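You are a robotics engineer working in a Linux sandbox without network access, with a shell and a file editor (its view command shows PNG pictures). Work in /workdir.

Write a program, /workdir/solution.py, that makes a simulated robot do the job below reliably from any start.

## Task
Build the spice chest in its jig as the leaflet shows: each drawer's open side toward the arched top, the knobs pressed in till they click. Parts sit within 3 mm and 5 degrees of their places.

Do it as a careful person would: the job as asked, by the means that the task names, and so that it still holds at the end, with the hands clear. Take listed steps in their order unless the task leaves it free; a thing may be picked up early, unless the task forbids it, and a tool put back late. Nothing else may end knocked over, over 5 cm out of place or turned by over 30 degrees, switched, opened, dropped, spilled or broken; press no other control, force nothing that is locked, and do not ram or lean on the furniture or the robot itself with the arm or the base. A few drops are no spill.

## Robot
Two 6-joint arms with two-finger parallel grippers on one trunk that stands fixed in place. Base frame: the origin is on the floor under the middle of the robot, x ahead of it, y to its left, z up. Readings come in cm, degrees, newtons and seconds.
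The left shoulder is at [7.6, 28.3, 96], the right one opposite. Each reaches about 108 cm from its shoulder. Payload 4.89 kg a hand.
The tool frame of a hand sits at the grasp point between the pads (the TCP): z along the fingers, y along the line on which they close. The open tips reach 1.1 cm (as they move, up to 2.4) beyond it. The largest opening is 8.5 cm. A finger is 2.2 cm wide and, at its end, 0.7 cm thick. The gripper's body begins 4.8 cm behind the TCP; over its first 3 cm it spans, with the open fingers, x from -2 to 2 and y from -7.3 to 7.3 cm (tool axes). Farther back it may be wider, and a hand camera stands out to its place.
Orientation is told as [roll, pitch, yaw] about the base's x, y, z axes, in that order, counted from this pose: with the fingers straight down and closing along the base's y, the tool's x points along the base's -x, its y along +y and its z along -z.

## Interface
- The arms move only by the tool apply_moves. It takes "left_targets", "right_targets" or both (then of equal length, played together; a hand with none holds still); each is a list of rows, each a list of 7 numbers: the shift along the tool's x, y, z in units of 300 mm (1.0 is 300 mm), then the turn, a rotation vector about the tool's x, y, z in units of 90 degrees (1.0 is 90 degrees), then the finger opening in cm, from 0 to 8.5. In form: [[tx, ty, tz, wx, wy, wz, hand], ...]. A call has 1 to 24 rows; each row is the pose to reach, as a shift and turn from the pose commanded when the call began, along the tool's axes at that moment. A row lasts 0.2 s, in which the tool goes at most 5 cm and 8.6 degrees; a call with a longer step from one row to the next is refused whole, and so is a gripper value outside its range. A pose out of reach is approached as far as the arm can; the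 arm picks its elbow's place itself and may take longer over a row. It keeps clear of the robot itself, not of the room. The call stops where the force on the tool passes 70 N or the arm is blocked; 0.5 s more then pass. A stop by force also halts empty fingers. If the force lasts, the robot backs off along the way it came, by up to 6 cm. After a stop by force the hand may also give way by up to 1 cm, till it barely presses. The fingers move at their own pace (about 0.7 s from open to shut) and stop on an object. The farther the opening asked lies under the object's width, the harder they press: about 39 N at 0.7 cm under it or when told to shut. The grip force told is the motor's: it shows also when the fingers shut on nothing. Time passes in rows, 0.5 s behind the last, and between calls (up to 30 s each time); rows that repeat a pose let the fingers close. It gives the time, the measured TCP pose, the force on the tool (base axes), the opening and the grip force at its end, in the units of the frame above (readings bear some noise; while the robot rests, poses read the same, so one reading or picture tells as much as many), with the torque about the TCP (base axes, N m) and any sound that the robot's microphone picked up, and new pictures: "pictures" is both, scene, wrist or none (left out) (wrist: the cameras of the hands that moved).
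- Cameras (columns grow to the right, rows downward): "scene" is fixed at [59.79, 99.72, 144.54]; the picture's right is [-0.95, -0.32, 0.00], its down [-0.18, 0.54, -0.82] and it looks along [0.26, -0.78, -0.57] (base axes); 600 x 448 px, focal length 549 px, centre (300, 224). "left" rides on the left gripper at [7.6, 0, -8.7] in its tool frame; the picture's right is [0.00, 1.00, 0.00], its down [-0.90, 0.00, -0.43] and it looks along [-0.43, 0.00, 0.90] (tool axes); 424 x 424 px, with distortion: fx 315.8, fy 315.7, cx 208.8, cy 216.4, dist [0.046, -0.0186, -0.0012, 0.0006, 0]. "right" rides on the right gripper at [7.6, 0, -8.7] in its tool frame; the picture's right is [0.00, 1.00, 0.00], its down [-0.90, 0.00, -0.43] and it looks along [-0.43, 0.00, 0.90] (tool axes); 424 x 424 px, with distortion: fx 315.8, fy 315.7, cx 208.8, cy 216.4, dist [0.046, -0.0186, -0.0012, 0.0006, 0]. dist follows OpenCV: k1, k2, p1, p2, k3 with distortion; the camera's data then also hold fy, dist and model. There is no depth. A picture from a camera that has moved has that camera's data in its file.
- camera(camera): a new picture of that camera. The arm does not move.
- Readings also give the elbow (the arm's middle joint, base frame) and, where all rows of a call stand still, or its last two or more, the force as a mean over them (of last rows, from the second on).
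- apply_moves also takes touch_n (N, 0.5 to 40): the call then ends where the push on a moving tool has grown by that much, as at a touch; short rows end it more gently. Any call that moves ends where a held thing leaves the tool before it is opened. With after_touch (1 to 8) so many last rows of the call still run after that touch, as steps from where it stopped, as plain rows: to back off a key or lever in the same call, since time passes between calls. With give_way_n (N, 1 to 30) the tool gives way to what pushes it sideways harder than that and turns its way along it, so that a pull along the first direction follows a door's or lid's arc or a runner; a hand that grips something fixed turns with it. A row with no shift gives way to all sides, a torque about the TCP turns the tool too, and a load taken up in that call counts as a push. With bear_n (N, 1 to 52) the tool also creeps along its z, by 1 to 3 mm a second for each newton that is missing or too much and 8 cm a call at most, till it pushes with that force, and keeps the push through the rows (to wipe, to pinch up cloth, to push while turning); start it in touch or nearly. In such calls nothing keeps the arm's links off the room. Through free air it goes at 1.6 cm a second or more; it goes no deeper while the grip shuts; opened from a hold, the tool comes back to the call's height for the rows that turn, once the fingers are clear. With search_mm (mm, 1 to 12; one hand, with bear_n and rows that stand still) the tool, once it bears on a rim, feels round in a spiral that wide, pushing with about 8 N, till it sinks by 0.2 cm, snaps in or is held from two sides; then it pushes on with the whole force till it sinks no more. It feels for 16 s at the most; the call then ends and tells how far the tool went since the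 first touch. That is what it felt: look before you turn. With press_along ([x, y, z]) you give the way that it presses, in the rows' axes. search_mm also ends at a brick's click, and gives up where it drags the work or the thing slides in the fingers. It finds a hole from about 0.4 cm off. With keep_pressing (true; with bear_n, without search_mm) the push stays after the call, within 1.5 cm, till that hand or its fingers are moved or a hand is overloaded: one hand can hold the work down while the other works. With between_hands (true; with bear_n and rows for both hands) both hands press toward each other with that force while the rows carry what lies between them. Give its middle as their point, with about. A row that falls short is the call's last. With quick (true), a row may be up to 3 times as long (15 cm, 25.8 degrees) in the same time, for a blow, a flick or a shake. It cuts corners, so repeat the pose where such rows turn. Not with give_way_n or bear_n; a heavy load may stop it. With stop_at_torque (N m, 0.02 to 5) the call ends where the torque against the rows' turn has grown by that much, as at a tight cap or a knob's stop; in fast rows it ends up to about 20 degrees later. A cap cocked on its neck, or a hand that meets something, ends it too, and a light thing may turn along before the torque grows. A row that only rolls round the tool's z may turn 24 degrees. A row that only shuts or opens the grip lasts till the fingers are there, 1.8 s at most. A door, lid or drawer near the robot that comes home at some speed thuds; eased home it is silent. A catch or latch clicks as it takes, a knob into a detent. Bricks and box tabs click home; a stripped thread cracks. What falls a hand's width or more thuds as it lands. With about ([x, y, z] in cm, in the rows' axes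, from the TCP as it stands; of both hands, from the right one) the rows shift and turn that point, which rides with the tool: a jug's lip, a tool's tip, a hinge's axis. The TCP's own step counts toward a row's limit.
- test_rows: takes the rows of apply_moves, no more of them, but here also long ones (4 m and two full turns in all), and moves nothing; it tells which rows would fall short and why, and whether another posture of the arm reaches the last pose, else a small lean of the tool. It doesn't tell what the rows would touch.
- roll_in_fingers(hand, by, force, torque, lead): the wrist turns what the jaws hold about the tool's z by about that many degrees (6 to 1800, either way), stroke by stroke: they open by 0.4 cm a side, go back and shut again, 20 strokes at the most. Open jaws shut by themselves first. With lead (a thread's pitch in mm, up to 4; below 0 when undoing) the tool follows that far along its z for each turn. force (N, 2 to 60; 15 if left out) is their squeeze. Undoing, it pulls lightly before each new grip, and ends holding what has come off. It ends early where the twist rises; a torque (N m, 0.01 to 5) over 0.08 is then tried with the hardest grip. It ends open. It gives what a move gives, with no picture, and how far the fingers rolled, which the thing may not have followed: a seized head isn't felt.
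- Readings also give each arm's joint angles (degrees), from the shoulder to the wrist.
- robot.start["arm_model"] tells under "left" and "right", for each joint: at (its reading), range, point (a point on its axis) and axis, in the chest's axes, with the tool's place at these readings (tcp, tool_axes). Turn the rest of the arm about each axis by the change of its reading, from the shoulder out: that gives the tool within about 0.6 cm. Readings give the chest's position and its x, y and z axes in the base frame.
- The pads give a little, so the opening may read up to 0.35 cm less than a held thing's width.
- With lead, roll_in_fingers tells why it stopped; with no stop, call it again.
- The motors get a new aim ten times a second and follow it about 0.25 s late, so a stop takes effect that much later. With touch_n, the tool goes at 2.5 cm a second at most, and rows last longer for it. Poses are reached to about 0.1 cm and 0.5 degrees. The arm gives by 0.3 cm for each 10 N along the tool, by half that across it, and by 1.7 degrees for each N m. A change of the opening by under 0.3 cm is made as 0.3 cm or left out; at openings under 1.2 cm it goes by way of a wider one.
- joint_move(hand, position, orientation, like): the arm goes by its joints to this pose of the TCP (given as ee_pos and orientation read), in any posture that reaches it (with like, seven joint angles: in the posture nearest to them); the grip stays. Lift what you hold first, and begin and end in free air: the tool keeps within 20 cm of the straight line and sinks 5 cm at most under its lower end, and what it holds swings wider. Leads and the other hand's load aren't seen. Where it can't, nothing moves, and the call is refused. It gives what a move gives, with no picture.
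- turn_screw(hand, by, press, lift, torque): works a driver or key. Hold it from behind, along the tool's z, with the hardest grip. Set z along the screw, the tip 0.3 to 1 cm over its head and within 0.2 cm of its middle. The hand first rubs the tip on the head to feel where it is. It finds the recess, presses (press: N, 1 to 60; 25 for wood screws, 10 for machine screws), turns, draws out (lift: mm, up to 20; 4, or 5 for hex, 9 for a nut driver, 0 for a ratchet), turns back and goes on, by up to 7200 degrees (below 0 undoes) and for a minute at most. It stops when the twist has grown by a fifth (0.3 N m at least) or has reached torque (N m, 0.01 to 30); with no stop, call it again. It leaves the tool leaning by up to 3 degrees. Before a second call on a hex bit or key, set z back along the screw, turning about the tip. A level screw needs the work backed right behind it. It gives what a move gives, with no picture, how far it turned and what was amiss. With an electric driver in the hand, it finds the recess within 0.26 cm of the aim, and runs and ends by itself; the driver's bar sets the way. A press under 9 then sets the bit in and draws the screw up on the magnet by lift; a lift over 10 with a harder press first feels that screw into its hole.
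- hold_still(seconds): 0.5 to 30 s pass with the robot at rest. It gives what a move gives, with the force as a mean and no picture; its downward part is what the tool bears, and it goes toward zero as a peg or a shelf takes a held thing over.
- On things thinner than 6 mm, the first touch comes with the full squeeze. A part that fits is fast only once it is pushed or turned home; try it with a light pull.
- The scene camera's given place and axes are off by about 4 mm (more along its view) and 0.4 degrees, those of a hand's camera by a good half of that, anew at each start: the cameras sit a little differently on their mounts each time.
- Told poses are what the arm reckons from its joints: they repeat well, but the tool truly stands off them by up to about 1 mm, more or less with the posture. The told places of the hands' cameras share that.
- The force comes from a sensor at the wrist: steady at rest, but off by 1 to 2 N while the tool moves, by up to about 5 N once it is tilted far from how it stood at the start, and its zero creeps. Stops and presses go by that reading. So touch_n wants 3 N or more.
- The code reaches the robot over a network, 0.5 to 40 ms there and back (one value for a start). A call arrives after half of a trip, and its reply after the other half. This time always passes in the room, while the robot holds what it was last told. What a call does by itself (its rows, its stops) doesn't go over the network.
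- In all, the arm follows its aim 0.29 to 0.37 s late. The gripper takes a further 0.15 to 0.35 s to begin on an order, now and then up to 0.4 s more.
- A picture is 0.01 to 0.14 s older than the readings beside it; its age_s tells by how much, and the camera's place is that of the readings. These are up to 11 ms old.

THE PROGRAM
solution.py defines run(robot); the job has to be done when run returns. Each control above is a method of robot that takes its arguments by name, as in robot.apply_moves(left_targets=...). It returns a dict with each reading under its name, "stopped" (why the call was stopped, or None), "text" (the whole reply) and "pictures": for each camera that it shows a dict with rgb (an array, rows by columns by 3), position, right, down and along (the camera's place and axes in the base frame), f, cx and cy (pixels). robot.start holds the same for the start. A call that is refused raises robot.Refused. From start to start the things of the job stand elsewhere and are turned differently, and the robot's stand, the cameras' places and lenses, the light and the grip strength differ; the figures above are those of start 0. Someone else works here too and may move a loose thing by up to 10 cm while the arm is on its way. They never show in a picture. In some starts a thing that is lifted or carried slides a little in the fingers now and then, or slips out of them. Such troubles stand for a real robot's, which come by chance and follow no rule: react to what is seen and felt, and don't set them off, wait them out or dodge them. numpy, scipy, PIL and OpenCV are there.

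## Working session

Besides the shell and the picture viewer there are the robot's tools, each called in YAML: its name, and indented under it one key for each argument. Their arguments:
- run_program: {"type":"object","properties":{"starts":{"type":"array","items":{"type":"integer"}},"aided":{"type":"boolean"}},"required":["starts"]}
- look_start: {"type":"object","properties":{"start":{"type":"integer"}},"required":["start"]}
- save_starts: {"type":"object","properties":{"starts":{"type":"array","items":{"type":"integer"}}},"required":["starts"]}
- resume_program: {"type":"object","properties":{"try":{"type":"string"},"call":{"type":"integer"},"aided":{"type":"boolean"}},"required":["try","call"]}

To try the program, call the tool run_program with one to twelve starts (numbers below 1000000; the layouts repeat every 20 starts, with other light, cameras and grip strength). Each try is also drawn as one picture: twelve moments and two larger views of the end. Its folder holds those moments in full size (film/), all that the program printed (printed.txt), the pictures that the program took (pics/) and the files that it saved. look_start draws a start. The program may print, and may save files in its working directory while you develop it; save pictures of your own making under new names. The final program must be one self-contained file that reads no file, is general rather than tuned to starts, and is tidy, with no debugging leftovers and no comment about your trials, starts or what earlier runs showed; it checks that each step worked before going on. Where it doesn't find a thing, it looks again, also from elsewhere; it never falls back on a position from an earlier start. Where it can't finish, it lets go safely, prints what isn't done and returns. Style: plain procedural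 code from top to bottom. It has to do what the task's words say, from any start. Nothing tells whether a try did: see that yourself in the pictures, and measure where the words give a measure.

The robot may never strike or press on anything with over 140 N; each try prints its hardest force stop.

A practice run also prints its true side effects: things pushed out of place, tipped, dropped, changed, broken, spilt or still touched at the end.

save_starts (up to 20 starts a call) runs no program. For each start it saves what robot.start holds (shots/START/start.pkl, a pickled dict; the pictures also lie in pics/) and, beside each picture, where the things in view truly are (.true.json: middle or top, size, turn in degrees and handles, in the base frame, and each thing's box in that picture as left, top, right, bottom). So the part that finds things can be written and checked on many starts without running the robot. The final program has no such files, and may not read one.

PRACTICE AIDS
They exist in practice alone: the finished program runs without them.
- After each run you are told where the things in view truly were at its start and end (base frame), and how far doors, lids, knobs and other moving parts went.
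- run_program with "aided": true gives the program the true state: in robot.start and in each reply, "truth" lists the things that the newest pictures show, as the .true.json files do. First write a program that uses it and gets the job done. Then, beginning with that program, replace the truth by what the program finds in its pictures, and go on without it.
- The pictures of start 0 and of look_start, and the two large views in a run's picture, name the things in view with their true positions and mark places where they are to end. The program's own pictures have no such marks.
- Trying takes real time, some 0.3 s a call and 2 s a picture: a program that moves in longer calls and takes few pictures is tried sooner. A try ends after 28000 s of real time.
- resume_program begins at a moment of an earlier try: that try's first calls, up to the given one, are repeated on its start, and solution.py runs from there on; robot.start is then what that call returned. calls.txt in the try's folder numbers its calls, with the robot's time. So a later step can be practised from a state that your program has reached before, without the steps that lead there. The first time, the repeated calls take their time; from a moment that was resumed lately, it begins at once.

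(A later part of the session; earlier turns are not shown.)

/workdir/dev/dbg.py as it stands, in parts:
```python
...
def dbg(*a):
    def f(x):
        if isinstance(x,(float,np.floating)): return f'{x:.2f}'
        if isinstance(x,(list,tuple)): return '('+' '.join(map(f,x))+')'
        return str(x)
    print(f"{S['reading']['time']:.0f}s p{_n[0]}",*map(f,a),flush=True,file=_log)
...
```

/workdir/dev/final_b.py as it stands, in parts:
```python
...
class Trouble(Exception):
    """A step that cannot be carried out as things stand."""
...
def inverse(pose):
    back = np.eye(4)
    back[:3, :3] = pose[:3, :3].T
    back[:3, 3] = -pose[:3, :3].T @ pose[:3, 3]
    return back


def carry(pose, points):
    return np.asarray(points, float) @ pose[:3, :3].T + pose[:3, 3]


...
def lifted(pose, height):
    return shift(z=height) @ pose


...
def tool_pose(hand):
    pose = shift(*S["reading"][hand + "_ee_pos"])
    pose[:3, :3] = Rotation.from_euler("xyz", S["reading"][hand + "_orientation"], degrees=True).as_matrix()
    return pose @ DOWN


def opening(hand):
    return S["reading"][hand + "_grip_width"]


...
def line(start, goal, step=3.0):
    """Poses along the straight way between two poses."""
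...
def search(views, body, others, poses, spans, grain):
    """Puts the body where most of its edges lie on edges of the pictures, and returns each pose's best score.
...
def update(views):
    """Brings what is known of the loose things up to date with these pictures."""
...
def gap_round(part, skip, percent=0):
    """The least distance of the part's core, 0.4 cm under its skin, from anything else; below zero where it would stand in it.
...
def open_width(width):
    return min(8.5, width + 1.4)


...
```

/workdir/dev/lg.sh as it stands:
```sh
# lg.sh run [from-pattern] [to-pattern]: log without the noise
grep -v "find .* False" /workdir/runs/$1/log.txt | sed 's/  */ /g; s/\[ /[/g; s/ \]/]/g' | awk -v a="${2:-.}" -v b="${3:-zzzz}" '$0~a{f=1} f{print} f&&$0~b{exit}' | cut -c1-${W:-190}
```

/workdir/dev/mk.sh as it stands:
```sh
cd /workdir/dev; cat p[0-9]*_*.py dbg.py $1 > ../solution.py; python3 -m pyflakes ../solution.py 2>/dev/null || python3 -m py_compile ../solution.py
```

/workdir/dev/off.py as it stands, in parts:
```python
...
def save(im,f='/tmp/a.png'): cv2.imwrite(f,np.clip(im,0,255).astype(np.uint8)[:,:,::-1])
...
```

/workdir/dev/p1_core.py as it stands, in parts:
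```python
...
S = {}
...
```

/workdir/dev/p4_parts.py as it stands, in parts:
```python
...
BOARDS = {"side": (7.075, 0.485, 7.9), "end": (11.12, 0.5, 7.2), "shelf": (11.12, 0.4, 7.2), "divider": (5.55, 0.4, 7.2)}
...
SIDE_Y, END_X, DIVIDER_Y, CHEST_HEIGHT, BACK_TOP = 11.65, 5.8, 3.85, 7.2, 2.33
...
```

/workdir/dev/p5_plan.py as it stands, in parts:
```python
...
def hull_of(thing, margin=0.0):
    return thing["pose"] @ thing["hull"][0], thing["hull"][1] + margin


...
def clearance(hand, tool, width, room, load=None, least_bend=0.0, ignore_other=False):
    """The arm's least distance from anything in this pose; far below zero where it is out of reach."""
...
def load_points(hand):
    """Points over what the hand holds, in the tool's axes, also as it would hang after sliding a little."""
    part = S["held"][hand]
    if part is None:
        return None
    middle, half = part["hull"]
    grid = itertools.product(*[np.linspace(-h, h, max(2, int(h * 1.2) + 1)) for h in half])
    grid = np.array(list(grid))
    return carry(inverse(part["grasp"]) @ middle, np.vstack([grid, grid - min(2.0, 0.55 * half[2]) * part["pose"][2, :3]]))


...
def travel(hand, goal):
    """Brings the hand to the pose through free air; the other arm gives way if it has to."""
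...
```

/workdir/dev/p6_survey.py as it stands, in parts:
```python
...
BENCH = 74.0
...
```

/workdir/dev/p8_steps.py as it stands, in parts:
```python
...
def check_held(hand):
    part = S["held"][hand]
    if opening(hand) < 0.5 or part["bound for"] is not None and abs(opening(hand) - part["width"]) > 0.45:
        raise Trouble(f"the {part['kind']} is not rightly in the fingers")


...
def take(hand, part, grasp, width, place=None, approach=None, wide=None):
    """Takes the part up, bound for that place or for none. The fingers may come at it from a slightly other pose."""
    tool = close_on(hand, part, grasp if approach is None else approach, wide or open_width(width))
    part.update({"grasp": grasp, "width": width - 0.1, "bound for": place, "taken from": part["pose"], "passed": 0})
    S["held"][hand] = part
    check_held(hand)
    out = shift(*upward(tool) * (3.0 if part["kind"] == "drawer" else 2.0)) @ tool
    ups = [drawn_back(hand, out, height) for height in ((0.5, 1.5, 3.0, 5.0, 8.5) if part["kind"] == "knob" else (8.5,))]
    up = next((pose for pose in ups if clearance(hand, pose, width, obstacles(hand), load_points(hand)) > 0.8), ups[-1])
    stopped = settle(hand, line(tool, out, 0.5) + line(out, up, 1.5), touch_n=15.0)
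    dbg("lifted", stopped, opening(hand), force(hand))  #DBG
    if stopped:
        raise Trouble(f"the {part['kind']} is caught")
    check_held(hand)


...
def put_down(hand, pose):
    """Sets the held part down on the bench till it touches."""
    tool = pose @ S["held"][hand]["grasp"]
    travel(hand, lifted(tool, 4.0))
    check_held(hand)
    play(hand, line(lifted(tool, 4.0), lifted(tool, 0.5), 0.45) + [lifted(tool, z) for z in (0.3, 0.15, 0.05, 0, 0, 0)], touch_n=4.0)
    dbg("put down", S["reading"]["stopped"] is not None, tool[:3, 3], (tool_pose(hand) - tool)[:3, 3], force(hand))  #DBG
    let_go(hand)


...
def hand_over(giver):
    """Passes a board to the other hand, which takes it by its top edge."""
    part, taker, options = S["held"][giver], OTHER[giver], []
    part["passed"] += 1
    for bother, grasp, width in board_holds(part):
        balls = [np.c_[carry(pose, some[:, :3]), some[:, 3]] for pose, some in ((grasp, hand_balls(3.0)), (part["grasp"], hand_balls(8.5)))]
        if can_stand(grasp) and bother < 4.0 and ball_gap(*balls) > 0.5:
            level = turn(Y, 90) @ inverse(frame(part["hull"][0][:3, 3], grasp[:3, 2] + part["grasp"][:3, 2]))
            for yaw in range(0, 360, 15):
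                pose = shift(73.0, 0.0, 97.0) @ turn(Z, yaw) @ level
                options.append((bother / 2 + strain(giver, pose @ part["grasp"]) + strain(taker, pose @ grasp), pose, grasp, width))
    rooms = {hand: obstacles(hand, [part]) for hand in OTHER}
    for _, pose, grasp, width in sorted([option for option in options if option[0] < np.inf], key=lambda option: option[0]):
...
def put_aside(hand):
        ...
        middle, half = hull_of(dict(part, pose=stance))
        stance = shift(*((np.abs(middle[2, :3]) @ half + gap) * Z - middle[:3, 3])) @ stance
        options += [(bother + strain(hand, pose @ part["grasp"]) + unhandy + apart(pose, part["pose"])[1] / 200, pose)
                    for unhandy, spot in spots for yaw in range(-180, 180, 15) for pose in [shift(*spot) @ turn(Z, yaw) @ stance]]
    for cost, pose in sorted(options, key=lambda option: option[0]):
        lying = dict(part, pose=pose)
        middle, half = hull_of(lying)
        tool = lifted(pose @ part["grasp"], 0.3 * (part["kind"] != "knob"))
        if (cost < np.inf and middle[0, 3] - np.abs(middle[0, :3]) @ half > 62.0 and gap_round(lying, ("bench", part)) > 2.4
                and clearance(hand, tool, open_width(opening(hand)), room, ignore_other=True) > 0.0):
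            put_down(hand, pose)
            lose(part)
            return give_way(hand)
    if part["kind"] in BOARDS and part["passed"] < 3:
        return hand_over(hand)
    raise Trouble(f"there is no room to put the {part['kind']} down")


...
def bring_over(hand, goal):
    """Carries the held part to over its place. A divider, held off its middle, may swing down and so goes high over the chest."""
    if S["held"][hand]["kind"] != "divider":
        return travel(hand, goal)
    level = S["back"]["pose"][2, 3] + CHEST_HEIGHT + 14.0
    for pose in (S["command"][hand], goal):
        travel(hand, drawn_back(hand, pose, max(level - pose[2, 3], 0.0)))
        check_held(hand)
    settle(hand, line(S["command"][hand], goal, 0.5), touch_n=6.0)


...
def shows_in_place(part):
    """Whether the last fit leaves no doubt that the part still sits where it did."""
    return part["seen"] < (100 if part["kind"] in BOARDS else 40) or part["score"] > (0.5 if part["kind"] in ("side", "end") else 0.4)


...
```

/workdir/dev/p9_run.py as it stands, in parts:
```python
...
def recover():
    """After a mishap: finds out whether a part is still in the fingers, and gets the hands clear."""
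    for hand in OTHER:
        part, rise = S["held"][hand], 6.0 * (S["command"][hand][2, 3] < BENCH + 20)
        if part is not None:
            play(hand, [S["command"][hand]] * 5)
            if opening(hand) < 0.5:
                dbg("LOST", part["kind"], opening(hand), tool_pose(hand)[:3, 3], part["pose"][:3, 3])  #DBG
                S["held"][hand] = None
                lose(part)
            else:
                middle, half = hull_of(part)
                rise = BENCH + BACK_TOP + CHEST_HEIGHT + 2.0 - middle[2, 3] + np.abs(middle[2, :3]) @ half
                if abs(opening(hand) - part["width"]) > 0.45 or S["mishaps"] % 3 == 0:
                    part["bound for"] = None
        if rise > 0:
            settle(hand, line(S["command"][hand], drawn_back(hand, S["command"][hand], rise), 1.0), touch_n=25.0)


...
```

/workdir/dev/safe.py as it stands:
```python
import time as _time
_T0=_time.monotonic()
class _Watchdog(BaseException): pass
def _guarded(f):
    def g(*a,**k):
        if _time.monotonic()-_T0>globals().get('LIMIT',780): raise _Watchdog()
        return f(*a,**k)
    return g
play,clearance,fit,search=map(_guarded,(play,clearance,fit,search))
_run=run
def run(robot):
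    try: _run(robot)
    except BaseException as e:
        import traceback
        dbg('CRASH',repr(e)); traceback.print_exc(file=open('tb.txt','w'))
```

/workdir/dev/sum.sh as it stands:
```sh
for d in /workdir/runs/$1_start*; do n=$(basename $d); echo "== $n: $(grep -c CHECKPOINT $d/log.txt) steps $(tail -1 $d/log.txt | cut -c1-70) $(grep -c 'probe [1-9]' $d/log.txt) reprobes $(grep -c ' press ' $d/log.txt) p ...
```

```bash
cd /workdir/dev; cp final_b.py ../solution.py; sh sum.sh 054 7; grep -n "DOUBT\|FINAL" ../runs/054_start32[47]/log.txt | cut -c1-140 | grep -v "FINAL \(knob\|drawer\)" | head -40
```

```text
== 054_start323: 21 steps 1616s p258 DONE 0 reprobes 6 presses 1 rough 2 via
774s p131 seek drawer True 3
1037s p176 TROUBLE the knob does not go in
1089s p190 TROUBLE the knob does not go in
1140s p204 TROUBLE the knob does not go in
1180s p207 seek knob True 3
1500s p244 TROUBLE the knob was not made out where it lay
1517s p247 seek knob True 3
== 054_start324: 20 steps 2378s p263 GAVE UP the shelf cannot be taken as it lies 0 reprobes 6 presses 0 rough 4 via
633s p110 EVENT thud 
633s p110 TROUBLE a part slipped out of the fingers 
649s p113 seek drawer True 3
980s p154 EVENT None 
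980s p154 TROUBLE a part slipped out of the fingers 
1005s p157 seek knob True 3
1616s p225 TROUBLE the shelf was not made out in its place
== 054_start325: 20 steps 1618s p234 DONE 0 reprobes 6 presses 1 rough 3 via
769s p136 EVENT None 
769s p136 TROUBLE a part slipped out of the fingers 
788s p139 seek drawer True 3
920s p154 EVENT None 
920s p154 TROUBLE a part slipped out of the fingers 
943s p157 seek knob True 3
1286s p199 seek knob True 3
== 054_start326: 20 steps 1515s p219 DONE 0 reprobes 6 presses 3 rough 1 via
1138s p178 seek knob True 3
1328s p199 TROUBLE the knob is not where it was
1354s p202 seek knob True 3
1414s p208 seek knob True 3
== 054_start327: 19 steps 2062s p248 GAVE UP the shelf cannot be taken as it lies 0 reprobes 6 presses 1 rough 3 via
565s p98 EVENT thud 
565s p98 TROUBLE a part slipped out of the fingers 
583s p101 seek drawer True 3
816s p136 EVENT thud 
816s p136 TROUBLE a part slipped out of the fingers 
835s p139 seek drawer True 3
1354s p203 seek knob True 3
== 054_start328: 3 steps 2421s p158 CRASH _Watchdog() 0 reprobes 4 presses 0 rough 0 via
110s p18 EVENT None 
110s p18 TROUBLE a part slipped out of the fingers 
127s p21 seek side True 3
165s p22 TROUBLE the left arm stopped on its way: None
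177s p22 TROUBLE the left arm stopped on its way: None
211s p25 seek side True 3
270s p33 TROUBLE the side is not where it was
== 054_start329: 21 steps 1405s p216 DONE 0 reprobes 6 presses 2 rough 1 via
1172s p190 seek knob True 3
1310s p205 seek knob True 3
== 054_start330: 20 steps 1440s p206 DONE 0 reprobes 6 presses 0 rough 3 via
575s p98 EVENT None 
575s p98 TROUBLE a part slipped out of the fingers 
602s p101 seek drawer True 3
== 054_start331: 20 steps 1580s p222 DONE 0 reprobes 6 presses 3 rough 0 via
118s p18 EVENT None 
118s p18 TROUBLE a part slipped out of the fingers 
132s p21 seek side True 3
229s p26 seek side True 3
497s p70 TROUBLE the divider is not where it was
516s p73 seek divider True 3
1358s p196 seek knob True 3
== 054_start332: 20 steps 1308s p195 DONE 0 reprobes 6 presses 0 rough 1 via
== 054_start333: 20 steps 1198s p198 DONE 0 reprobes 6 presses 0 rough 0 via
== 054_start341: 20 steps 1281s p201 DONE 0 reprobes 6 presses 0 rough 1 via
904s p157 TROUBLE the knob is not where it was
924s p160 seek knob True 3
../runs/054_start324/log.txt:548:1553s p219 FINAL side 0.87 179.00
../runs/054_start324/log.txt:549:1553s p219 FINAL side 0.87 194.00
../runs/054_start324/log.txt:550:1553s p219 FINAL end 0.93 194.00
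../runs/054_start324/log.txt:551:1553s p219 FINAL end 0.64 404.00
../runs/054_start324/log.txt:552:1553s p219 FINAL shelf 0.18 177.00
../runs/054_start324/log.txt:553:1553s p219 FINAL divider 0.90 192.00
../runs/054_start324/log.txt:554:1553s p219 FINAL divider 0.92 24.00
../runs/054_start327/log.txt:420:1354s p203 DOUBT shelf 0.32 111.00
```

View /workdir/runs/054_start328/film.png

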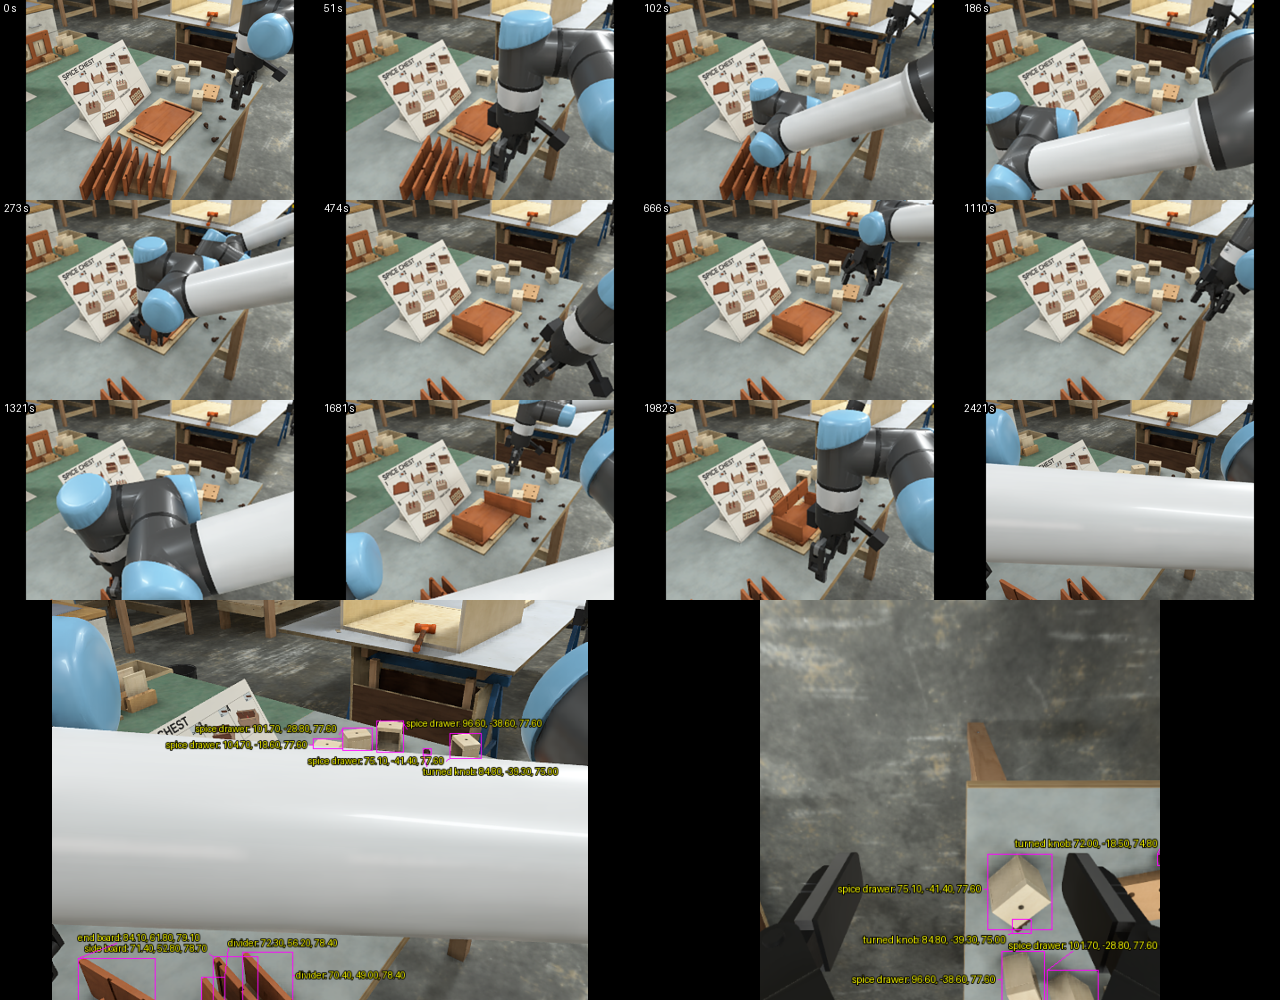

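```bash
cd /workdir/runs; sed -n 18,75p 054_start328/log.txt | cut -c1-220; echo; sed -n 545,580p 054_start324/log.txt | cut -c1-170; echo;  sed -n 412,440p 054_start327/log.txt | cut -c1-170
```

```text
78s p17 find knob True 1.00 150.00 2 [ 61.13 -20.48  75.03] -144.71 0.03
78s p17 CHECKPOINT survey
78s p17 grasp side tilt 0 offset 0 depth 1.50 flip 180 lean 0
98s p18 before pick side left 0.97 149.00 [ 0.   -0.01  0.03] [ 0.02  0.01 -0.07]
103s p18 gripped 0.99 [-0.06  0.42  0.25] [-0.01 -0.01  0.01] [-0.   -0.02  0.05]
109s p18 lifted None 0.99 [ 0.12  0.44 -0.9 ]
109s p18 carry side 1.50 True ([77 42 92] [85 23 99] [85 23 87]) 16 4.59 9
110s p18 EVENT None stopped in row 4 (left hand): the held thing left the tool; the commanded pose is now the measured one [79.42 35.84 93.88] 0.00
110s p18 TROUBLE a part slipped out of the fingers stopped in row 4 (left hand): the held thing left the tool; the commanded pose is now the measured one
112s p18 LOST side 0.00 [79.43 35.85 93.88] [79.43 35.85 95.38]
127s p21 PLACED side [ 0.   11.65] 0.20 485.00 [ 0.19 -0.12  0.35] [ 1.18  0.14 -0.14]
127s p21 fallen side 0.95 720.00 [77.02 36.47 79.41] [-0.34 -0.51  0.79] 123.00
127s p21 seek side True 3
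127s p21 grasp side tilt 0 offset -2.90 depth 1.50 flip 180 lean 0
148s p22 before pick side left 0.93 129.00 [ 0.04 -0.05 -0.01] [ 0.04  0.05 -0.1 ]
153s p22 gripped 0.99 [-1.49  1.71 -0.5 ] [-0.16 -0.21 -0.22] [ 0.   -0.04 -0.01]
159s p22 lifted None 0.99 [-1.38  1.95 -1.51]
159s p22 carry side 1.50 True ([77 32 91] [77 32 98] [88 23 87]) 17 4.55 7
165s p22 OFF left [0.14 0.11 1.74] [-2.31 -0.7  -0.23] (4.70 54.80 0.00 46.60 101.90 92.40 4.90)
165s p22 TROUBLE the left arm stopped on its way: None None
170s p22 OFF left [-0.11  0.31 -1.89] [ 0.7   0.7  -0.08] (4.30 54.20 0.00 45.40 99.40 91.60 4.60)
170s p22 carry side 1.50 True ([88 23 90] [88 23 93] [82 62 93] [82 62 84]) 21 4.42 10
177s p22 OFF left [ 0.49 -0.43  0.76] [ 1.7  -1.    0.31] (-24.80 47.70 0.00 65.40 113.30 88.00 -25.10)
177s p22 TROUBLE the left arm stopped on its way: None None
184s p22 OFF left [-0.19 -0.02 -1.76] [-0.2   0.8  -0.02] (-24.60 45.00 0.00 62.00 106.50 88.60 -24.90)
184s p22 carry side 1.50 True ([82 62 90] [82 62 84]) 4 0.55 1
188s p22 OFF left [ 0.23 -0.16  0.82] [ 0.5 -0.2 -0.3] (-24.60 47.60 0.00 65.30 112.90 89.40 -24.30)
188s p22 put down True [81.85 61.97 80.39] [ 0.25 -0.14  4.83] [ 1.7 -1.1  1.8]
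211s p25 PLACED side [ 0.   11.65] 0.77 31.00 [0.02 0.   0.58] [ 0.04 -0.05 -0.01]
211s p25 fallen side 0.95 983.00 [88.36 61.85 77.92] [0. 0. 1.] -178.80
211s p25 seek side True 3
211s p25 grasp side tilt 0 offset 0 depth 1.50 flip 180 lean 0
232s p26 before pick side left 1.00 148.00 [0.01 0.01 0.03] [-0.03  0.06  0.02]
237s p26 gripped 0.99 [ 0.31  0.22 -0.25] [-0.1   0.05  0.  ] [-0.06  0.03 -0.03]
243s p26 lifted None 0.99 [ 0.46  0.36 -0.83]
243s p26 carry side 1.50 True ([88 62 91] [88 62 94] [85 23 94] [85 23 87]) 20 4.49 10
252s p28 held 0.90 398.00 [-0.09 -0.09  0.04] [0.04 0.16 0.06] 0.91 0.91 ()
256s p30 held 0.90 397.00 [0.03 0.04 0.03] [-0.04  0.06  0.01] 0.91 0.91 ()
256s p30 aim off [ 0.06  0.06 -0.03] [-0.35  0.02 -0.07] seat [ 0.   11.65  7.2 ]
259s p30 probe (0 0) None [-0.05 -0.42 -0.17] -0.05 [ 0.02 -0.02 -0.09] [-0.15  0.02 -0.07]
261s p30 down False [ 0.04 -0.    0.01] [ 0.04 -0.22  1.88] [-0.01  0.07  0.  ]
265s p32 PLACED side [ 0.   11.65] 0.95 481.00 [ 0.01  0.01 -0.01] [-0.15 -0.03 -0.05]
265s p32 CHECKPOINT 1
265s p32 grasp side tilt -4 offset 0 depth 1.50 flip 0 lean 0
270s p33 before pick side left 0.01 156.00 [0. 0. 0.] [0. 0. 0.]
270s p33 TROUBLE the side is not where it was None
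289s p36 PLACED side [  0.   -11.65] 0.00 0.00 [-0.15 -0.   -0.  ] [-0.  0.  0.]
312s p37 PLACED side [  0.   -11.65] 0.32 393.00 [ 0.11 -0.02  0.63] [-0.05  0.04  0.1 ]
335s p38 PLACED side [  0.   -11.65] 0.32 393.00 [ 0.12 -0.02  0.61] [-0.03  0.05  0.09]
361s p39 PLACED side [  0.   -11.65] 0.31 393.00 [ 0.12 -0.02  0.61] [-0.03  0.05  0.1 ]
361s p39 TROUBLE the side board is not to be seen None
390s p42 PLACED side [  0.   -11.65] 0.00 0.00 [-0.15 -0.   -0.  ] [-0.  0. -0.]
410s p43 PLACED side [  0.   -11.65] 0.67 39.00 [ 0.13 -0.    0.6 ] [-0.    0.04 -0.02]
444s p44 PLACED side [  0.   -11.65] 0.67 39.00 [0.13 0.   0.6 ] [ 0.01  0.04 -0.02]
474s p45 PLACED side [  0.   -11.65] 0.62 79.00 [-0.14 -0.01  0.57] [-0.09 -0.07  0.02]
474s p45 TROUBLE the side board is not to be seen None
511s p48 PLACED side [  0.   -11.65] 1.00 6.00 [ 0.15 -0.    0.6 ] [-0.01  0.01  0.  ]
532s p49 PLACED side [  0.   -11.65] 0.30 257.00 [0.02 0.02 0.6 ] [-0.07 -0.01  0.03]

1535s p217 sunk -0.00 0.15
1535s p217 CHECKPOINT 19
1548s p218 OFF left [ 0.13 -0.05  0.23] [0.  0.3 0. ] (-26.40 -4.00 0.00 108.60 104.30 90.10 -26.30)
1553s p219 FINAL side 0.87 179.00
1553s p219 FINAL side 0.87 194.00
1553s p219 FINAL end 0.93 194.00
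1553s p219 FINAL end 0.64 404.00
1553s p219 FINAL shelf 0.18 177.00
1553s p219 FINAL divider 0.90 192.00
1553s p219 FINAL divider 0.92 24.00
1553s p219 FINAL drawer 1.00 8.00
1553s p219 FINAL drawer 1.00 19.00
1553s p219 FINAL drawer 1.00 53.00
1553s p219 FINAL drawer 1.00 66.00
1553s p219 FINAL drawer 1.00 70.00
1553s p219 FINAL drawer 1.00 19.00
1553s p219 FINAL knob 0.99 127.00
1553s p219 FINAL knob 0.95 121.00
1553s p219 FINAL knob 1.00 112.00
1553s p219 FINAL knob 0.97 119.00
1553s p219 FINAL knob 0.98 121.00
1553s p219 FINAL knob 1.00 127.00
1573s p221 PLACED shelf [0. 0.] 0.42 449.00 [0.16 0.22 0.97] [0.02 0.83 0.4 ]
1595s p223 PLACED shelf [0. 0.] 0.46 464.00 [0.18 0.04 1.38] [-0.06  0.49  0.08]
1616s p225 PLACED shelf [0. 0.] 0.41 430.00 [ 0.12 -0.19  0.96] [ 0.01  0.07 -0.15]
1616s p225 TROUBLE the shelf was not made out in its place None
1638s p228 PLACED shelf [0. 0.] 0.25 1013.00 [-0.18  0.13  7.06] [-0.93 -0.23  0.12]
1638s p228 PLACED shelf [0. 0.] 0.23 1040.00 [ 0.18 -0.17  7.09] [1.67 0.18 0.1 ]
1672s p229 PLACED shelf [0. 0.] 0.20 1370.00 [-0.16  0.16  7.07] [-1.39 -0.09  0.03]
1672s p229 PLACED shelf [0. 0.] 0.54 610.00 [0.1  0.03 0.14] [-0.19  0.24 -0.08]
1705s p230 PLACED shelf [0. 0.] 0.46 505.00 [-0.1  -0.02  0.09] [ 0.17  0.2  -0.04]
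1705s p230 PLACED shelf [0. 0.] 0.46 505.00 [0.1  0.02 0.1 ] [-0.18 -0.21 -0.04]
1740s p231 PLACED shelf [0. 0.] 0.62 418.00 [-0.11 -0.03  0.08] [ 0.17  0.2  -0.2 ]
1740s p231 PLACED shelf [0. 0.] 0.61 411.00 [0.11 0.03 0.09] [-0.18 -0.22 -0.19]
1740s p231 TROUBLE the shelf board is not to be seen None
1782s p234 PLACED shelf [0. 0.] 0.42 600.00 [-0.15 -0.09  0.69] [-0.24 -0.23  0.09]

1307s p199 find knob True 0.65 164.00 2 [ 68.05 -29.44  75.03] 145.40 -0.01
1307s p199 pairing ((50.00))
1307s p199 plan rough knob right [ 68.05 -29.44  75.03] 0.70 3.30
1316s p200 before pick knob right 0.57 83.00 [ 0.   -0.02 -0.01] [ 1.18 -0.29  0.52]
1320s p200 gripped 3.28 [ 0.91 -0.01  0.06] [0.03 0.16 0.04] [-0.02 -0.06 -0.04]
1324s p200 lifted None 3.28 [ 0.43 -0.26 -0.89]
1324s p200 carry knob 1.50 True ([ 68 -29  82] [ 84 -15  85] [ 84 -15  81]) 12 1.51 10
1332s p200 put down False [ 84.29 -15.11  76.72] [-0.01  0.03  0.02] [ 0.29 -0.55  1.11]
1354s p203 DOUBT shelf 0.32 111.00
1354s p203 PLACED knob [2.85 7.7 ] 0.00 0.00 [-0. -0.  0.] [-0.    0.   -0.01]
1354s p203 find knob False 0.36 99.00 2 [88.   -2.3  86.02] 0.00 1.00
1354s p203 find knob False 0.20 54.00 2 [82.05 -2.35 84.44] 30.00 -0.79
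1354s p203 find knob False 0.16 58.00 2 [76.45  5.9  76.54] 105.00 -0.79
1354s p203 find knob False 0.43 49.00 1 [ 92.3  -53.9   75.04] 0.00 0.28
1354s p203 find knob True 0.89 291.00 3 [ 84.38 -15.79  75.03] -69.21 0.01
1354s p203 seek knob True 3
1367s p205 PLACED shelf [0. 0.] 0.41 455.00 [0.09 0.2  0.93] [-0.07  1.    0.69]
1389s p207 PLACED shelf [0. 0.] 0.41 466.00 [ 0.   -0.12  1.52] [0.04 0.08 0.06]
1410s p209 PLACED shelf [0. 0.] 0.37 422.00 [ 0.02 -0.26  0.96] [0.1  0.07 0.04]
1410s p209 TROUBLE the shelf was not made out in its place None
1428s p212 PLACED shelf [0. 0.] 0.41 675.00 [-0.07  0.26  1.68] [ 0.13 -0.01  0.14]
1428s p212 PLACED shelf [0. 0.] 0.41 675.00 [ 0.09 -0.25  1.67] [-0.11  0.    0.13]
1462s p213 PLACED shelf [0. 0.] 0.53 646.00 [-0.02 -0.06  0.18] [ 1.28 -0.56  0.15]
1462s p213 PLACED shelf [0. 0.] 0.51 653.00 [0.02 0.06 0.21] [-1.17  0.43  0.07]
1498s p214 PLACED shelf [0. 0.] 0.50 622.00 [-0.01  0.03  0.27] [ 1.28  0.05 -0.22]
1498s p214 PLACED shelf [0. 0.] 0.49 622.00 [ 0.01 -0.04  0.28] [-1.23 -0.   -0.2 ]
1533s p215 PLACED shelf [0. 0.] 0.28 1450.00 [-0.11  0.21  7.26] [-0.8   0.4  -0.31]
1533s p215 PLACED shelf [0. 0.] 0.27 1448.00 [ 0.08 -0.23  7.28] [ 0.84 -0.33 -0.3 ]
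1533s p215 TROUBLE the shelf board is not to be seen None
```

```bash
cd /workdir/runs; grep -c . 054_start328/log.txt; head -17 054_start328/log.txt | grep -v "find " | cut -c1-140; python3 - <<'E'
import glob,re,collections
import numpy as np
d=collections.defaultdict(list)
for f in sorted(glob.glob('/workdir/runs/0[3-5]*_start*/log.txt')):
    for l in open(f):
        m=re.search(r'FINAL (\w+) ([\d.]+) ([\d.]+)',l)
        if m and float(m.group(3))>=40: d[m.group(1)].append((float(m.group(2)),float(m.group(3)),f.split('/')[3]))
        if 'DOUBT' in l: print(f.split('/')[3],l.strip())
for k,v in d.items(): print(k,len(v),sorted(v)[:6])
from PIL import Image, ImageDraw
import os
fs=sorted(glob.glob('/workdir/runs/054_start328/pics/*.png'))[20:32]
m=Image.new('RGB',(424*4,424*3))
for i,f in enumerate(fs):
    im=Image.open(f).convert('RGB').rotate(180); ImageDraw.Draw(im).text((5,5),os.path.basename(f),fill=(255,255,0)); m.paste(im,((i%4)*424,(i//4)*424))
m.resize((1272,954)).save('/tmp/m.png')
E
grep -n "^def update" -A45 /workdir/dev/p6*.py | cut -d- -f2- | cut -c1-170
```

```text
1485
6s p2 survey 0.95 [85.   10.75] 0.00 0.67 [77. 42.] 22.00
11s p3 leaflet [16.08  3.25 -2.59] 7.79 1.00
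26s p7 calibrate left 6 [84.88 10.93 76.33] [-0.01 -0.   -0.11] 0.96 [ 0.03 -0.19 -0.35] [ 0.14 -0.12 -0.08]
45s p11 calibrate right 10 [84.94 10.97 76.33] [-0.01  0.   -0.02] 0.97 [-0.18 -0.13 -0.47] [ 0.17 -0.24 -0.17]
59s p13 boards [0.82 0.85 0.86 0.95 0.86 0.81 0.8 ]
054_start323 1180s p207 DOUBT shelf 0.28 116.00
054_start323 1180s p207 DOUBT shelf 0.67 109.00
054_start323 1180s p207 DOUBT shelf 0.98 60.00
054_start323 1180s p207 DOUBT shelf 0.98 56.00
054_start327 1354s p203 DOUBT shelf 0.32 111.00
054_start328 1764s p120 DOUBT side 0.33 335.00
054_start328 1792s p122 DOUBT side 0.35 326.00
054_start328 1819s p124 DOUBT side 0.35 335.00
054_start328 1845s p126 DOUBT side 0.31 329.00
054_start329 835s p152 DOUBT end 0.50 151.00
side 116 [(0.71, 207.0, '054_start326'), (0.71, 215.0, '039_start230'), (0.74, 196.0, '032_start210'), (0.8, 223.0, '039_start239'), (0.81, 172.0, '030_start98'), (0.81, 187.0, '032_start201')]
end 116 [(0.59, 320.0, '030_start95'), (0.6, 494.0, '032_start210'), (0.6, 526.0, '039_start236'), (0.64, 404.0, '054_start324'), (0.64, 446.0, '054_start331'), (0.67, 459.0, '032_start204')]
shelf 51 [(0.18, 177.0, '054_start324'), (0.28, 108.0, '037_start221'), (0.29, 92.0, '039_start236'), (0.38, 180.0, '039_start230'), (0.45, 185.0, '054_start330'), (0.48, 178.0, '031_start82')]
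divider 83 [(0.54, 74.0, '031_start84'), (0.56, 176.0, '030_start95'), (0.63, 82.0, '037_start222'), (0.63, 188.0, '031_start82'), (0.65, 65.0, '039_start243'), (0.65, 100.0, '054_start326')]
drawer 158 [(0.97, 67.0, '032_start206'), (0.98, 50.0, '036_start218'), (0.98, 64.0, '054_start341'), (0.98, 65.0, '036_start219'), (0.98, 66.0, '037_start225'), (0.98, 94.0, '031_start82')]
knob 348 [(0.83, 121.0, '040_start255'), (0.84, 121.0, '031_start84'), (0.85, 124.0, '032_start210'), (0.87, 121.0, '054_start331'), (0.88, 121.0, '031_start81'), (0.88, 121.0, '039_start239')]
/workdir/dev/p6b_loose.py:143:def update(views):
144-    """Brings what is known of the loose things up to date with these pictures."""
145-    for thing in loose():
146-        if thing["kind"] in KIT:
147-            seeing = [view for view in views if visible(view, hull_of(thing)[0][None, :3, 3], boxes_of(around(thing)))[0][0]]
148-            if seeing and not refit(seeing, thing) and thing["seen"] > 60:
149-                dbg("gone", thing["kind"], thing["pose"][:3, 3], thing["score"], thing["seen"])  #DBG
150-                forget(thing)
151-    for kind in KIT:
152-        if missing(kind):
153-            find_loose(views, kind)
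154-    for thing in loose("drawer"):
155-        orient(views, thing)
156-
157-
158-def missing(kind):
159-    return KIT.get(kind, RACK_ORDER.count(kind)) - sum(thing["kind"] == kind for thing in S["things"])
160-
161-
162-def forget(thing):
163-    S["things"] = [other for other in S["things"] if other is not thing]
164-
165-
166-def lose(part):
167-    if not any(part is held for held in S["held"].values()):
168-        forget(part)
169-        S["lost"].append(part)
170-
171-
172-def look_over(kinds):
173-    """Looks over the bench from one place after another, till all things of these kinds are found."""
174-    views = []
175-    for hand, x, y, yaw in (("right", -10, -8, 30), ("right", 10, -20, 30), ("right", 12, -42, -10), ("right", -8, -42, -10),
176-                            ("left", -12, 8, -30), ("right", 20, -30, 0), ("left", -4, -25, -50), ("right", 0, -30, 60),
177-                            ("right", 4, -40, -50), ("left", 8, 5, -20), ("left", 0, 35, 0), ("right", 0, 0, 45)):
178-        x, y, yaw = (x, y, yaw) + S["dice"].normal(size=3) * (2, 2, 8) * min(S["mishaps"], 4)
179-        view = look_at(hand, carry(S["back"]["pose"], (x, y, 0)), 42.0, (yaw,), (30, 40, 50) if len(views) < 4 else (15, 28, 40, 50))
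180-        views += [view] if view else []
181-        if len(views) >= 4:
182-            update(views[-4:])
183-            if not any(missing(kind) for kind in kinds):
184-                break
185-
186-
187-def find_again(views, part):
188-    """Finds the part afresh in the pictures; what was known of it stays only if it fits better. None if it doesn't show."""
```

View /tmp/m.png

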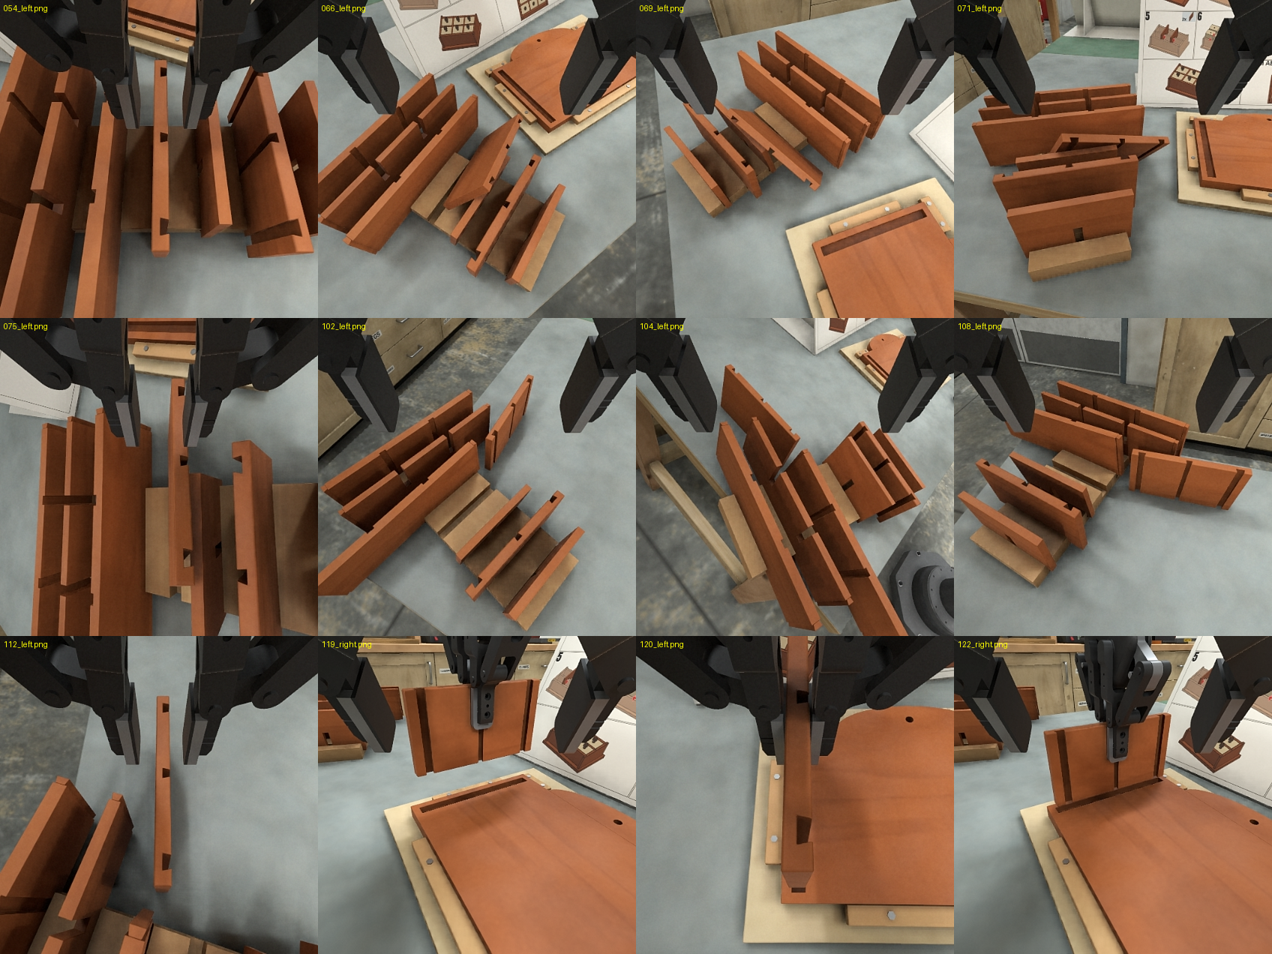

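```bash
cd /workdir/dev; python3 - <<'E'
def rep(p,a,b):
    s=open(p).read(); assert s.count(a)==1,(p,a,s.count(a)); open(p,'w').write(s.replace(a,b))
rep('p8_steps.py','''    """Whether the last fit leaves no doubt that the part still sits where it did."""
    return part["seen"] < (100 if part["kind"] in BOARDS else 40) or part["score"] > (0.5 if part["kind"] in ("side", "end") else 0.4)
''','''    """Whether the last fit leaves no doubt that the part still sits where it did. A board between drawers shows too poorly to tell."""
    hemmed_in = part["kind"] in ("shelf", "divider") and any(other["kind"] == "drawer" for other in S["placed"].values())
    return hemmed_in or part["seen"] < (100 if part["kind"] in BOARDS else 40) or part["score"] > 0.4
''')
rep('p8_steps.py','''    """Carries the held part to over its place. A divider, held off its middle, may swing down and so goes high over the chest."""
    if S["held"][hand]["kind"] != "divider":
        return travel(hand, goal)
    level = S["back"]["pose"][2, 3] + CHEST_HEIGHT + 14.0
    for pose''','''    """Carries the held part to over its place. A board that may swing down in the fingers goes high, and is lowered by feel."""
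    part = S["held"][hand]
    if part["kind"] not in BOARDS or abs(part["grasp"][0, 3]) < 1.0 and not part["sag"]:
        return travel(hand, goal)
    level = S["back"]["pose"][2, 3] + CHEST_HEIGHT + min(np.linalg.norm(load_points(hand), axis=1).max() + 2.5, 19.0)
    for pose''')
rep('p8_steps.py','''"taken from": part["pose"], "passed": 0})''','''"taken from": part["pose"], "passed": 0, "sag": 0.0})''')
rep('p8_steps.py','''    tool = pose @ S["held"][hand]["grasp"]
    travel(hand, lifted(tool, 4.0))
    check_held(hand)
    play(hand, line(lifted(tool, 4.0), lifted(tool, 0.5), 0.45) + [lifted(tool, z) for z in (0.3, 0.15, 0.05, 0, 0, 0)], touch_n=4.0)
''','''    tool = pose @ S["held"][hand]["grasp"]
    above = lifted(tool, 4.0 + S["held"][hand]["sag"])
    travel(hand, above)
    check_held(hand)
    play(hand, line(above, lifted(tool, 0.5), 0.45) + [lifted(tool, z) for z in (0.3, 0.15, 0.05, 0, 0, 0)], touch_n=4.0)
''')
rep('p8_steps.py','''        if (cost < np.inf and middle[0, 3] - np.abs(middle[0, :3]) @ half > 62.0 and gap_round(lying, ("bench", part)) > 2.4
                and clearance(hand, tool, open_width(opening(hand)), room, ignore_other=True) > 0.0):
''','''        if (cost < np.inf and middle[0, 3] - np.abs(middle[0, :3]) @ half > 62.0 and gap_round(lying, ("bench", part)) > 2.4
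                and all(clearance(hand, lifted(tool, z), open_width(opening(hand)), room, ignore_other=True) > 0.0
                        for z in (0.0, 4.0 + part["sag"]))):
''')
rep('p8_steps.py','''    part["passed"] += 1
''','''    part.update(passed=part["passed"] + 1, sag=0.0)
''')
rep('p5_plan.py','''    """Points over what the hand holds, in the tool's axes, also as it would hang after sliding a little."""''','''    """Points over what the hand holds, in the tool's axes, also as it would hang after sliding a little or, after a mishap, more."""''')
rep('p5_plan.py','''    return carry(inverse(part["grasp"]) @ middle, np.vstack([grid, grid - min(2.0, 0.55 * half[2]) * part["pose"][2, :3]]))
''','''    slide = (min(2.0, 0.55 * half[2]) + part["sag"]) * part["pose"][2, :3]
    return carry(inverse(part["grasp"]) @ middle, np.vstack([grid, grid - slide]))
''')
rep('p9_run.py','''                middle, half = hull_of(part)
                rise = BENCH + BACK_TOP + CHEST_HEIGHT + 2.0 - middle[2, 3] + np.abs(middle[2, :3]) @ half
''','''                middle, half = hull_of(part)
                part["sag"] = 5.0 * (part["kind"] in BOARDS)
                rise = BENCH + BACK_TOP + CHEST_HEIGHT + 2.0 + 1.2 * part["sag"] - middle[2, 3] + np.abs(middle[2, :3]) @ half
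''')
E
grep -n 'S\["held"\]\[[a-z]*\] = \|S\["held"\].update' p*.py; grep -n "load_points" p*.py
cat > stop.py <<'E'
LIMIT=700
_bo=bring_over; _seen=set()
def bring_over(hand,goal):
    k=S["held"][hand]["kind"]
    if k=="drawer": raise KeyboardInterrupt
    _bo(hand,goal)
    dbg('over',k,S["held"][hand]["sag"],S["reading"]["stopped"],tool_pose(hand)[:3,3])
    if k not in _seen:
        _seen.add(k)
        odd=int(S["back"]["pose"][1,3]>8)
        if (k in("side","shelf"))==odd: S["mishaps"]=2
        raise Trouble("fake")
E
sh mk.sh "stop.py safe.py"
```

```text
p8_steps.py:111:    S["held"][hand] = part
p8_steps.py:125:    S["held"][hand] = None
p8_steps.py:175:            S["held"].update({giver: None, taker: part})
p9_run.py:47:                S["held"][hand] = None
p5_plan.py:65:def load_points(hand):
p5_plan.py:146:    start, space, legs = S["command"][hand], (opening(hand), obstacles(hand), load_points(hand)), {}
p8_steps.py:115:    up = next((pose for pose in ups if clearance(hand, pose, width, obstacles(hand), load_points(hand)) > 0.8), ups[-1])
p8_steps.py:282:    level = S["back"]["pose"][2, 3] + CHEST_HEIGHT + min(np.linalg.norm(load_points(hand), axis=1).max() + 2.5, 19.0)
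```

run_program:
  starts: [343,352]

```text
start 343: the program ran to its end; ended at 683 s after 276 calls; force stops 0; side effects: chest drawer3 is still touched; picture: runs/055_start343/film.png
truly, at the start (base frame, cm): divider middle [71.1, 26.7, 78.4], turned -74.0 degrees; side board middle [74.8, 27.8, 78.7], turned -74.0 degrees; divider middle [78.6, 28.9, 78.4], turned 106.0 degrees; side board middle [82.3, 30.0, 78.7], turned 106.0 degrees; end board middle [86.1, 31.1, 78.4], turned -74.0 degrees; notched shelf board middle [89.8, 32.1, 78.4], turned -74.0 degrees; end board middle [93.6, 33.2, 78.4], turned 106.0 degrees; spice drawer middle [68.0, -42.8, 77.6], turned 46.0 degrees; spice drawer middle [89.4, -20.0, 77.6], turned 82.0 degrees; spice drawer middle [69.6, -8.8, 77.6], turned 19.0 degrees; spice drawer middle [89.7, -48.3, 77.6], turned 86.0 degrees; spice drawer middle [108.7, -26.0, 77.6], turned -122.0 degrees; spice drawer middle [81.9, -47.3, 77.6], turned 85.0 degrees; turned knob middle [92.8, -38.0, 75.0], turned 140.0 degrees; turned knob middle [62.3, -23.7, 75.6], turned 34.0 degrees; turned knob middle [89.5, -32.5, 75.0], turned 149.0 degrees
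truly, at the end (base frame, cm): divider middle [85.0, -3.0, 79.9], turned 0.0 degrees; side board middle [85.0, -10.7, 79.5], turned 0.0 degrees; divider middle [85.0, 4.7, 79.9], turned 0.0 degrees; side board middle [85.0, 12.6, 79.5], turned -180.0 degrees; end board middle [79.2, 0.9, 79.9], turned -90.0 degrees; notched shelf board middle [85.0, 0.9, 79.9], turned -90.0 degrees; end board middle [90.8, 0.9, 79.9], turned 90.0 degrees; spice drawer middle [68.0, -42.8, 77.6], turned 46.0 degrees; spice drawer middle [89.4, -20.0, 77.6], turned 82.0 degrees; spice drawer middle [69.5, -8.8, 89.2], turned 19.0 degrees; spice drawer middle [108.7, -26.0, 77.6], turned -122.0 degrees; spice drawer middle [81.9, -47.3, 77.6], turned 85.0 degrees; turned knob middle [92.8, -38.0, 75.0], turned 140.0 degrees; turned knob middle [62.3, -23.7, 75.6], turned 34.0 degrees; turned knob middle [89.5, -32.5, 75.0], turned 149.0 degrees; turned knob middle [70.0, -1.9, 74.8], turned -73.0 degrees

start 352: the program ran to its end; ended at 728 s after 295 calls; force stops 0; side effects: chest drawer1 is still touched; picture: runs/055_start352/film.png
truly, at the start (base frame, cm): divider middle [75.8, 39.9, 78.4], turned -78.0 degrees; side board middle [79.6, 40.8, 78.7], turned -78.0 degrees; divider middle [83.4, 41.6, 78.4], turned 102.0 degrees; side board middle [87.2, 42.4, 78.7], turned 102.0 degrees; end board middle [91.0, 43.3, 78.4], turned -78.0 degrees; notched shelf board middle [94.9, 44.1, 78.4], turned -78.0 degrees; end board middle [98.7, 45.0, 78.4], turned 102.0 degrees; spice drawer middle [89.8, -26.3, 77.6], turned -178.0 degrees; spice drawer middle [69.1, -3.0, 77.6], turned 85.0 degrees; spice drawer middle [110.4, -24.8, 77.6], turned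 -154.0 degrees; spice drawer middle [67.3, 13.0, 77.6], turned 60.0 degrees; spice drawer middle [94.3, -12.9, 77.6], turned -40.0 degrees; spice drawer middle [71.5, -37.5, 77.6], turned -10.0 degrees; turned knob middle [71.3, 4.8, 75.0], turned 162.0 degrees; turned knob middle [82.8, -22.9, 75.0], turned 138.0 degrees; turned knob middle [65.2, -22.9, 75.0], turned -10.0 degrees
truly, at the end (base frame, cm): divider middle [85.0, 7.1, 79.9], turned 0.0 degrees; side board middle [85.0, -0.7, 79.5], turned 0.0 degrees; divider middle [85.0, 14.8, 79.9], turned 180.0 degrees; side board middle [85.0, 22.6, 79.5], turned 180.0 degrees; end board middle [79.2, 10.9, 79.9], turned -90.0 degrees; notched shelf board middle [85.0, 10.9, 79.9], turned -90.0 degrees; end board middle [90.8, 10.9, 79.9], turned 90.0 degrees; spice drawer middle [89.7, -26.4, 89.0], turned -178.0 degrees; spice drawer middle [69.1, -3.0, 77.6], turned 85.0 degrees; spice drawer middle [110.4, -24.8, 77.6], turned -154.0 degrees; spice drawer middle [67.3, 13.0, 77.6], turned 60.0 degrees; spice drawer middle [94.3, -12.9, 77.6], turned -40.0 degrees; spice drawer middle [80.2, -40.8, 77.6], turned -7.0 degrees; turned knob middle [82.8, -22.9, 75.0], turned 138.0 degrees; turned knob middle [65.2, -22.9, 75.0], turned -10.0 degrees; turned knob middle [64.0, -29.0, 75.0], turned -33.0 degrees
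```

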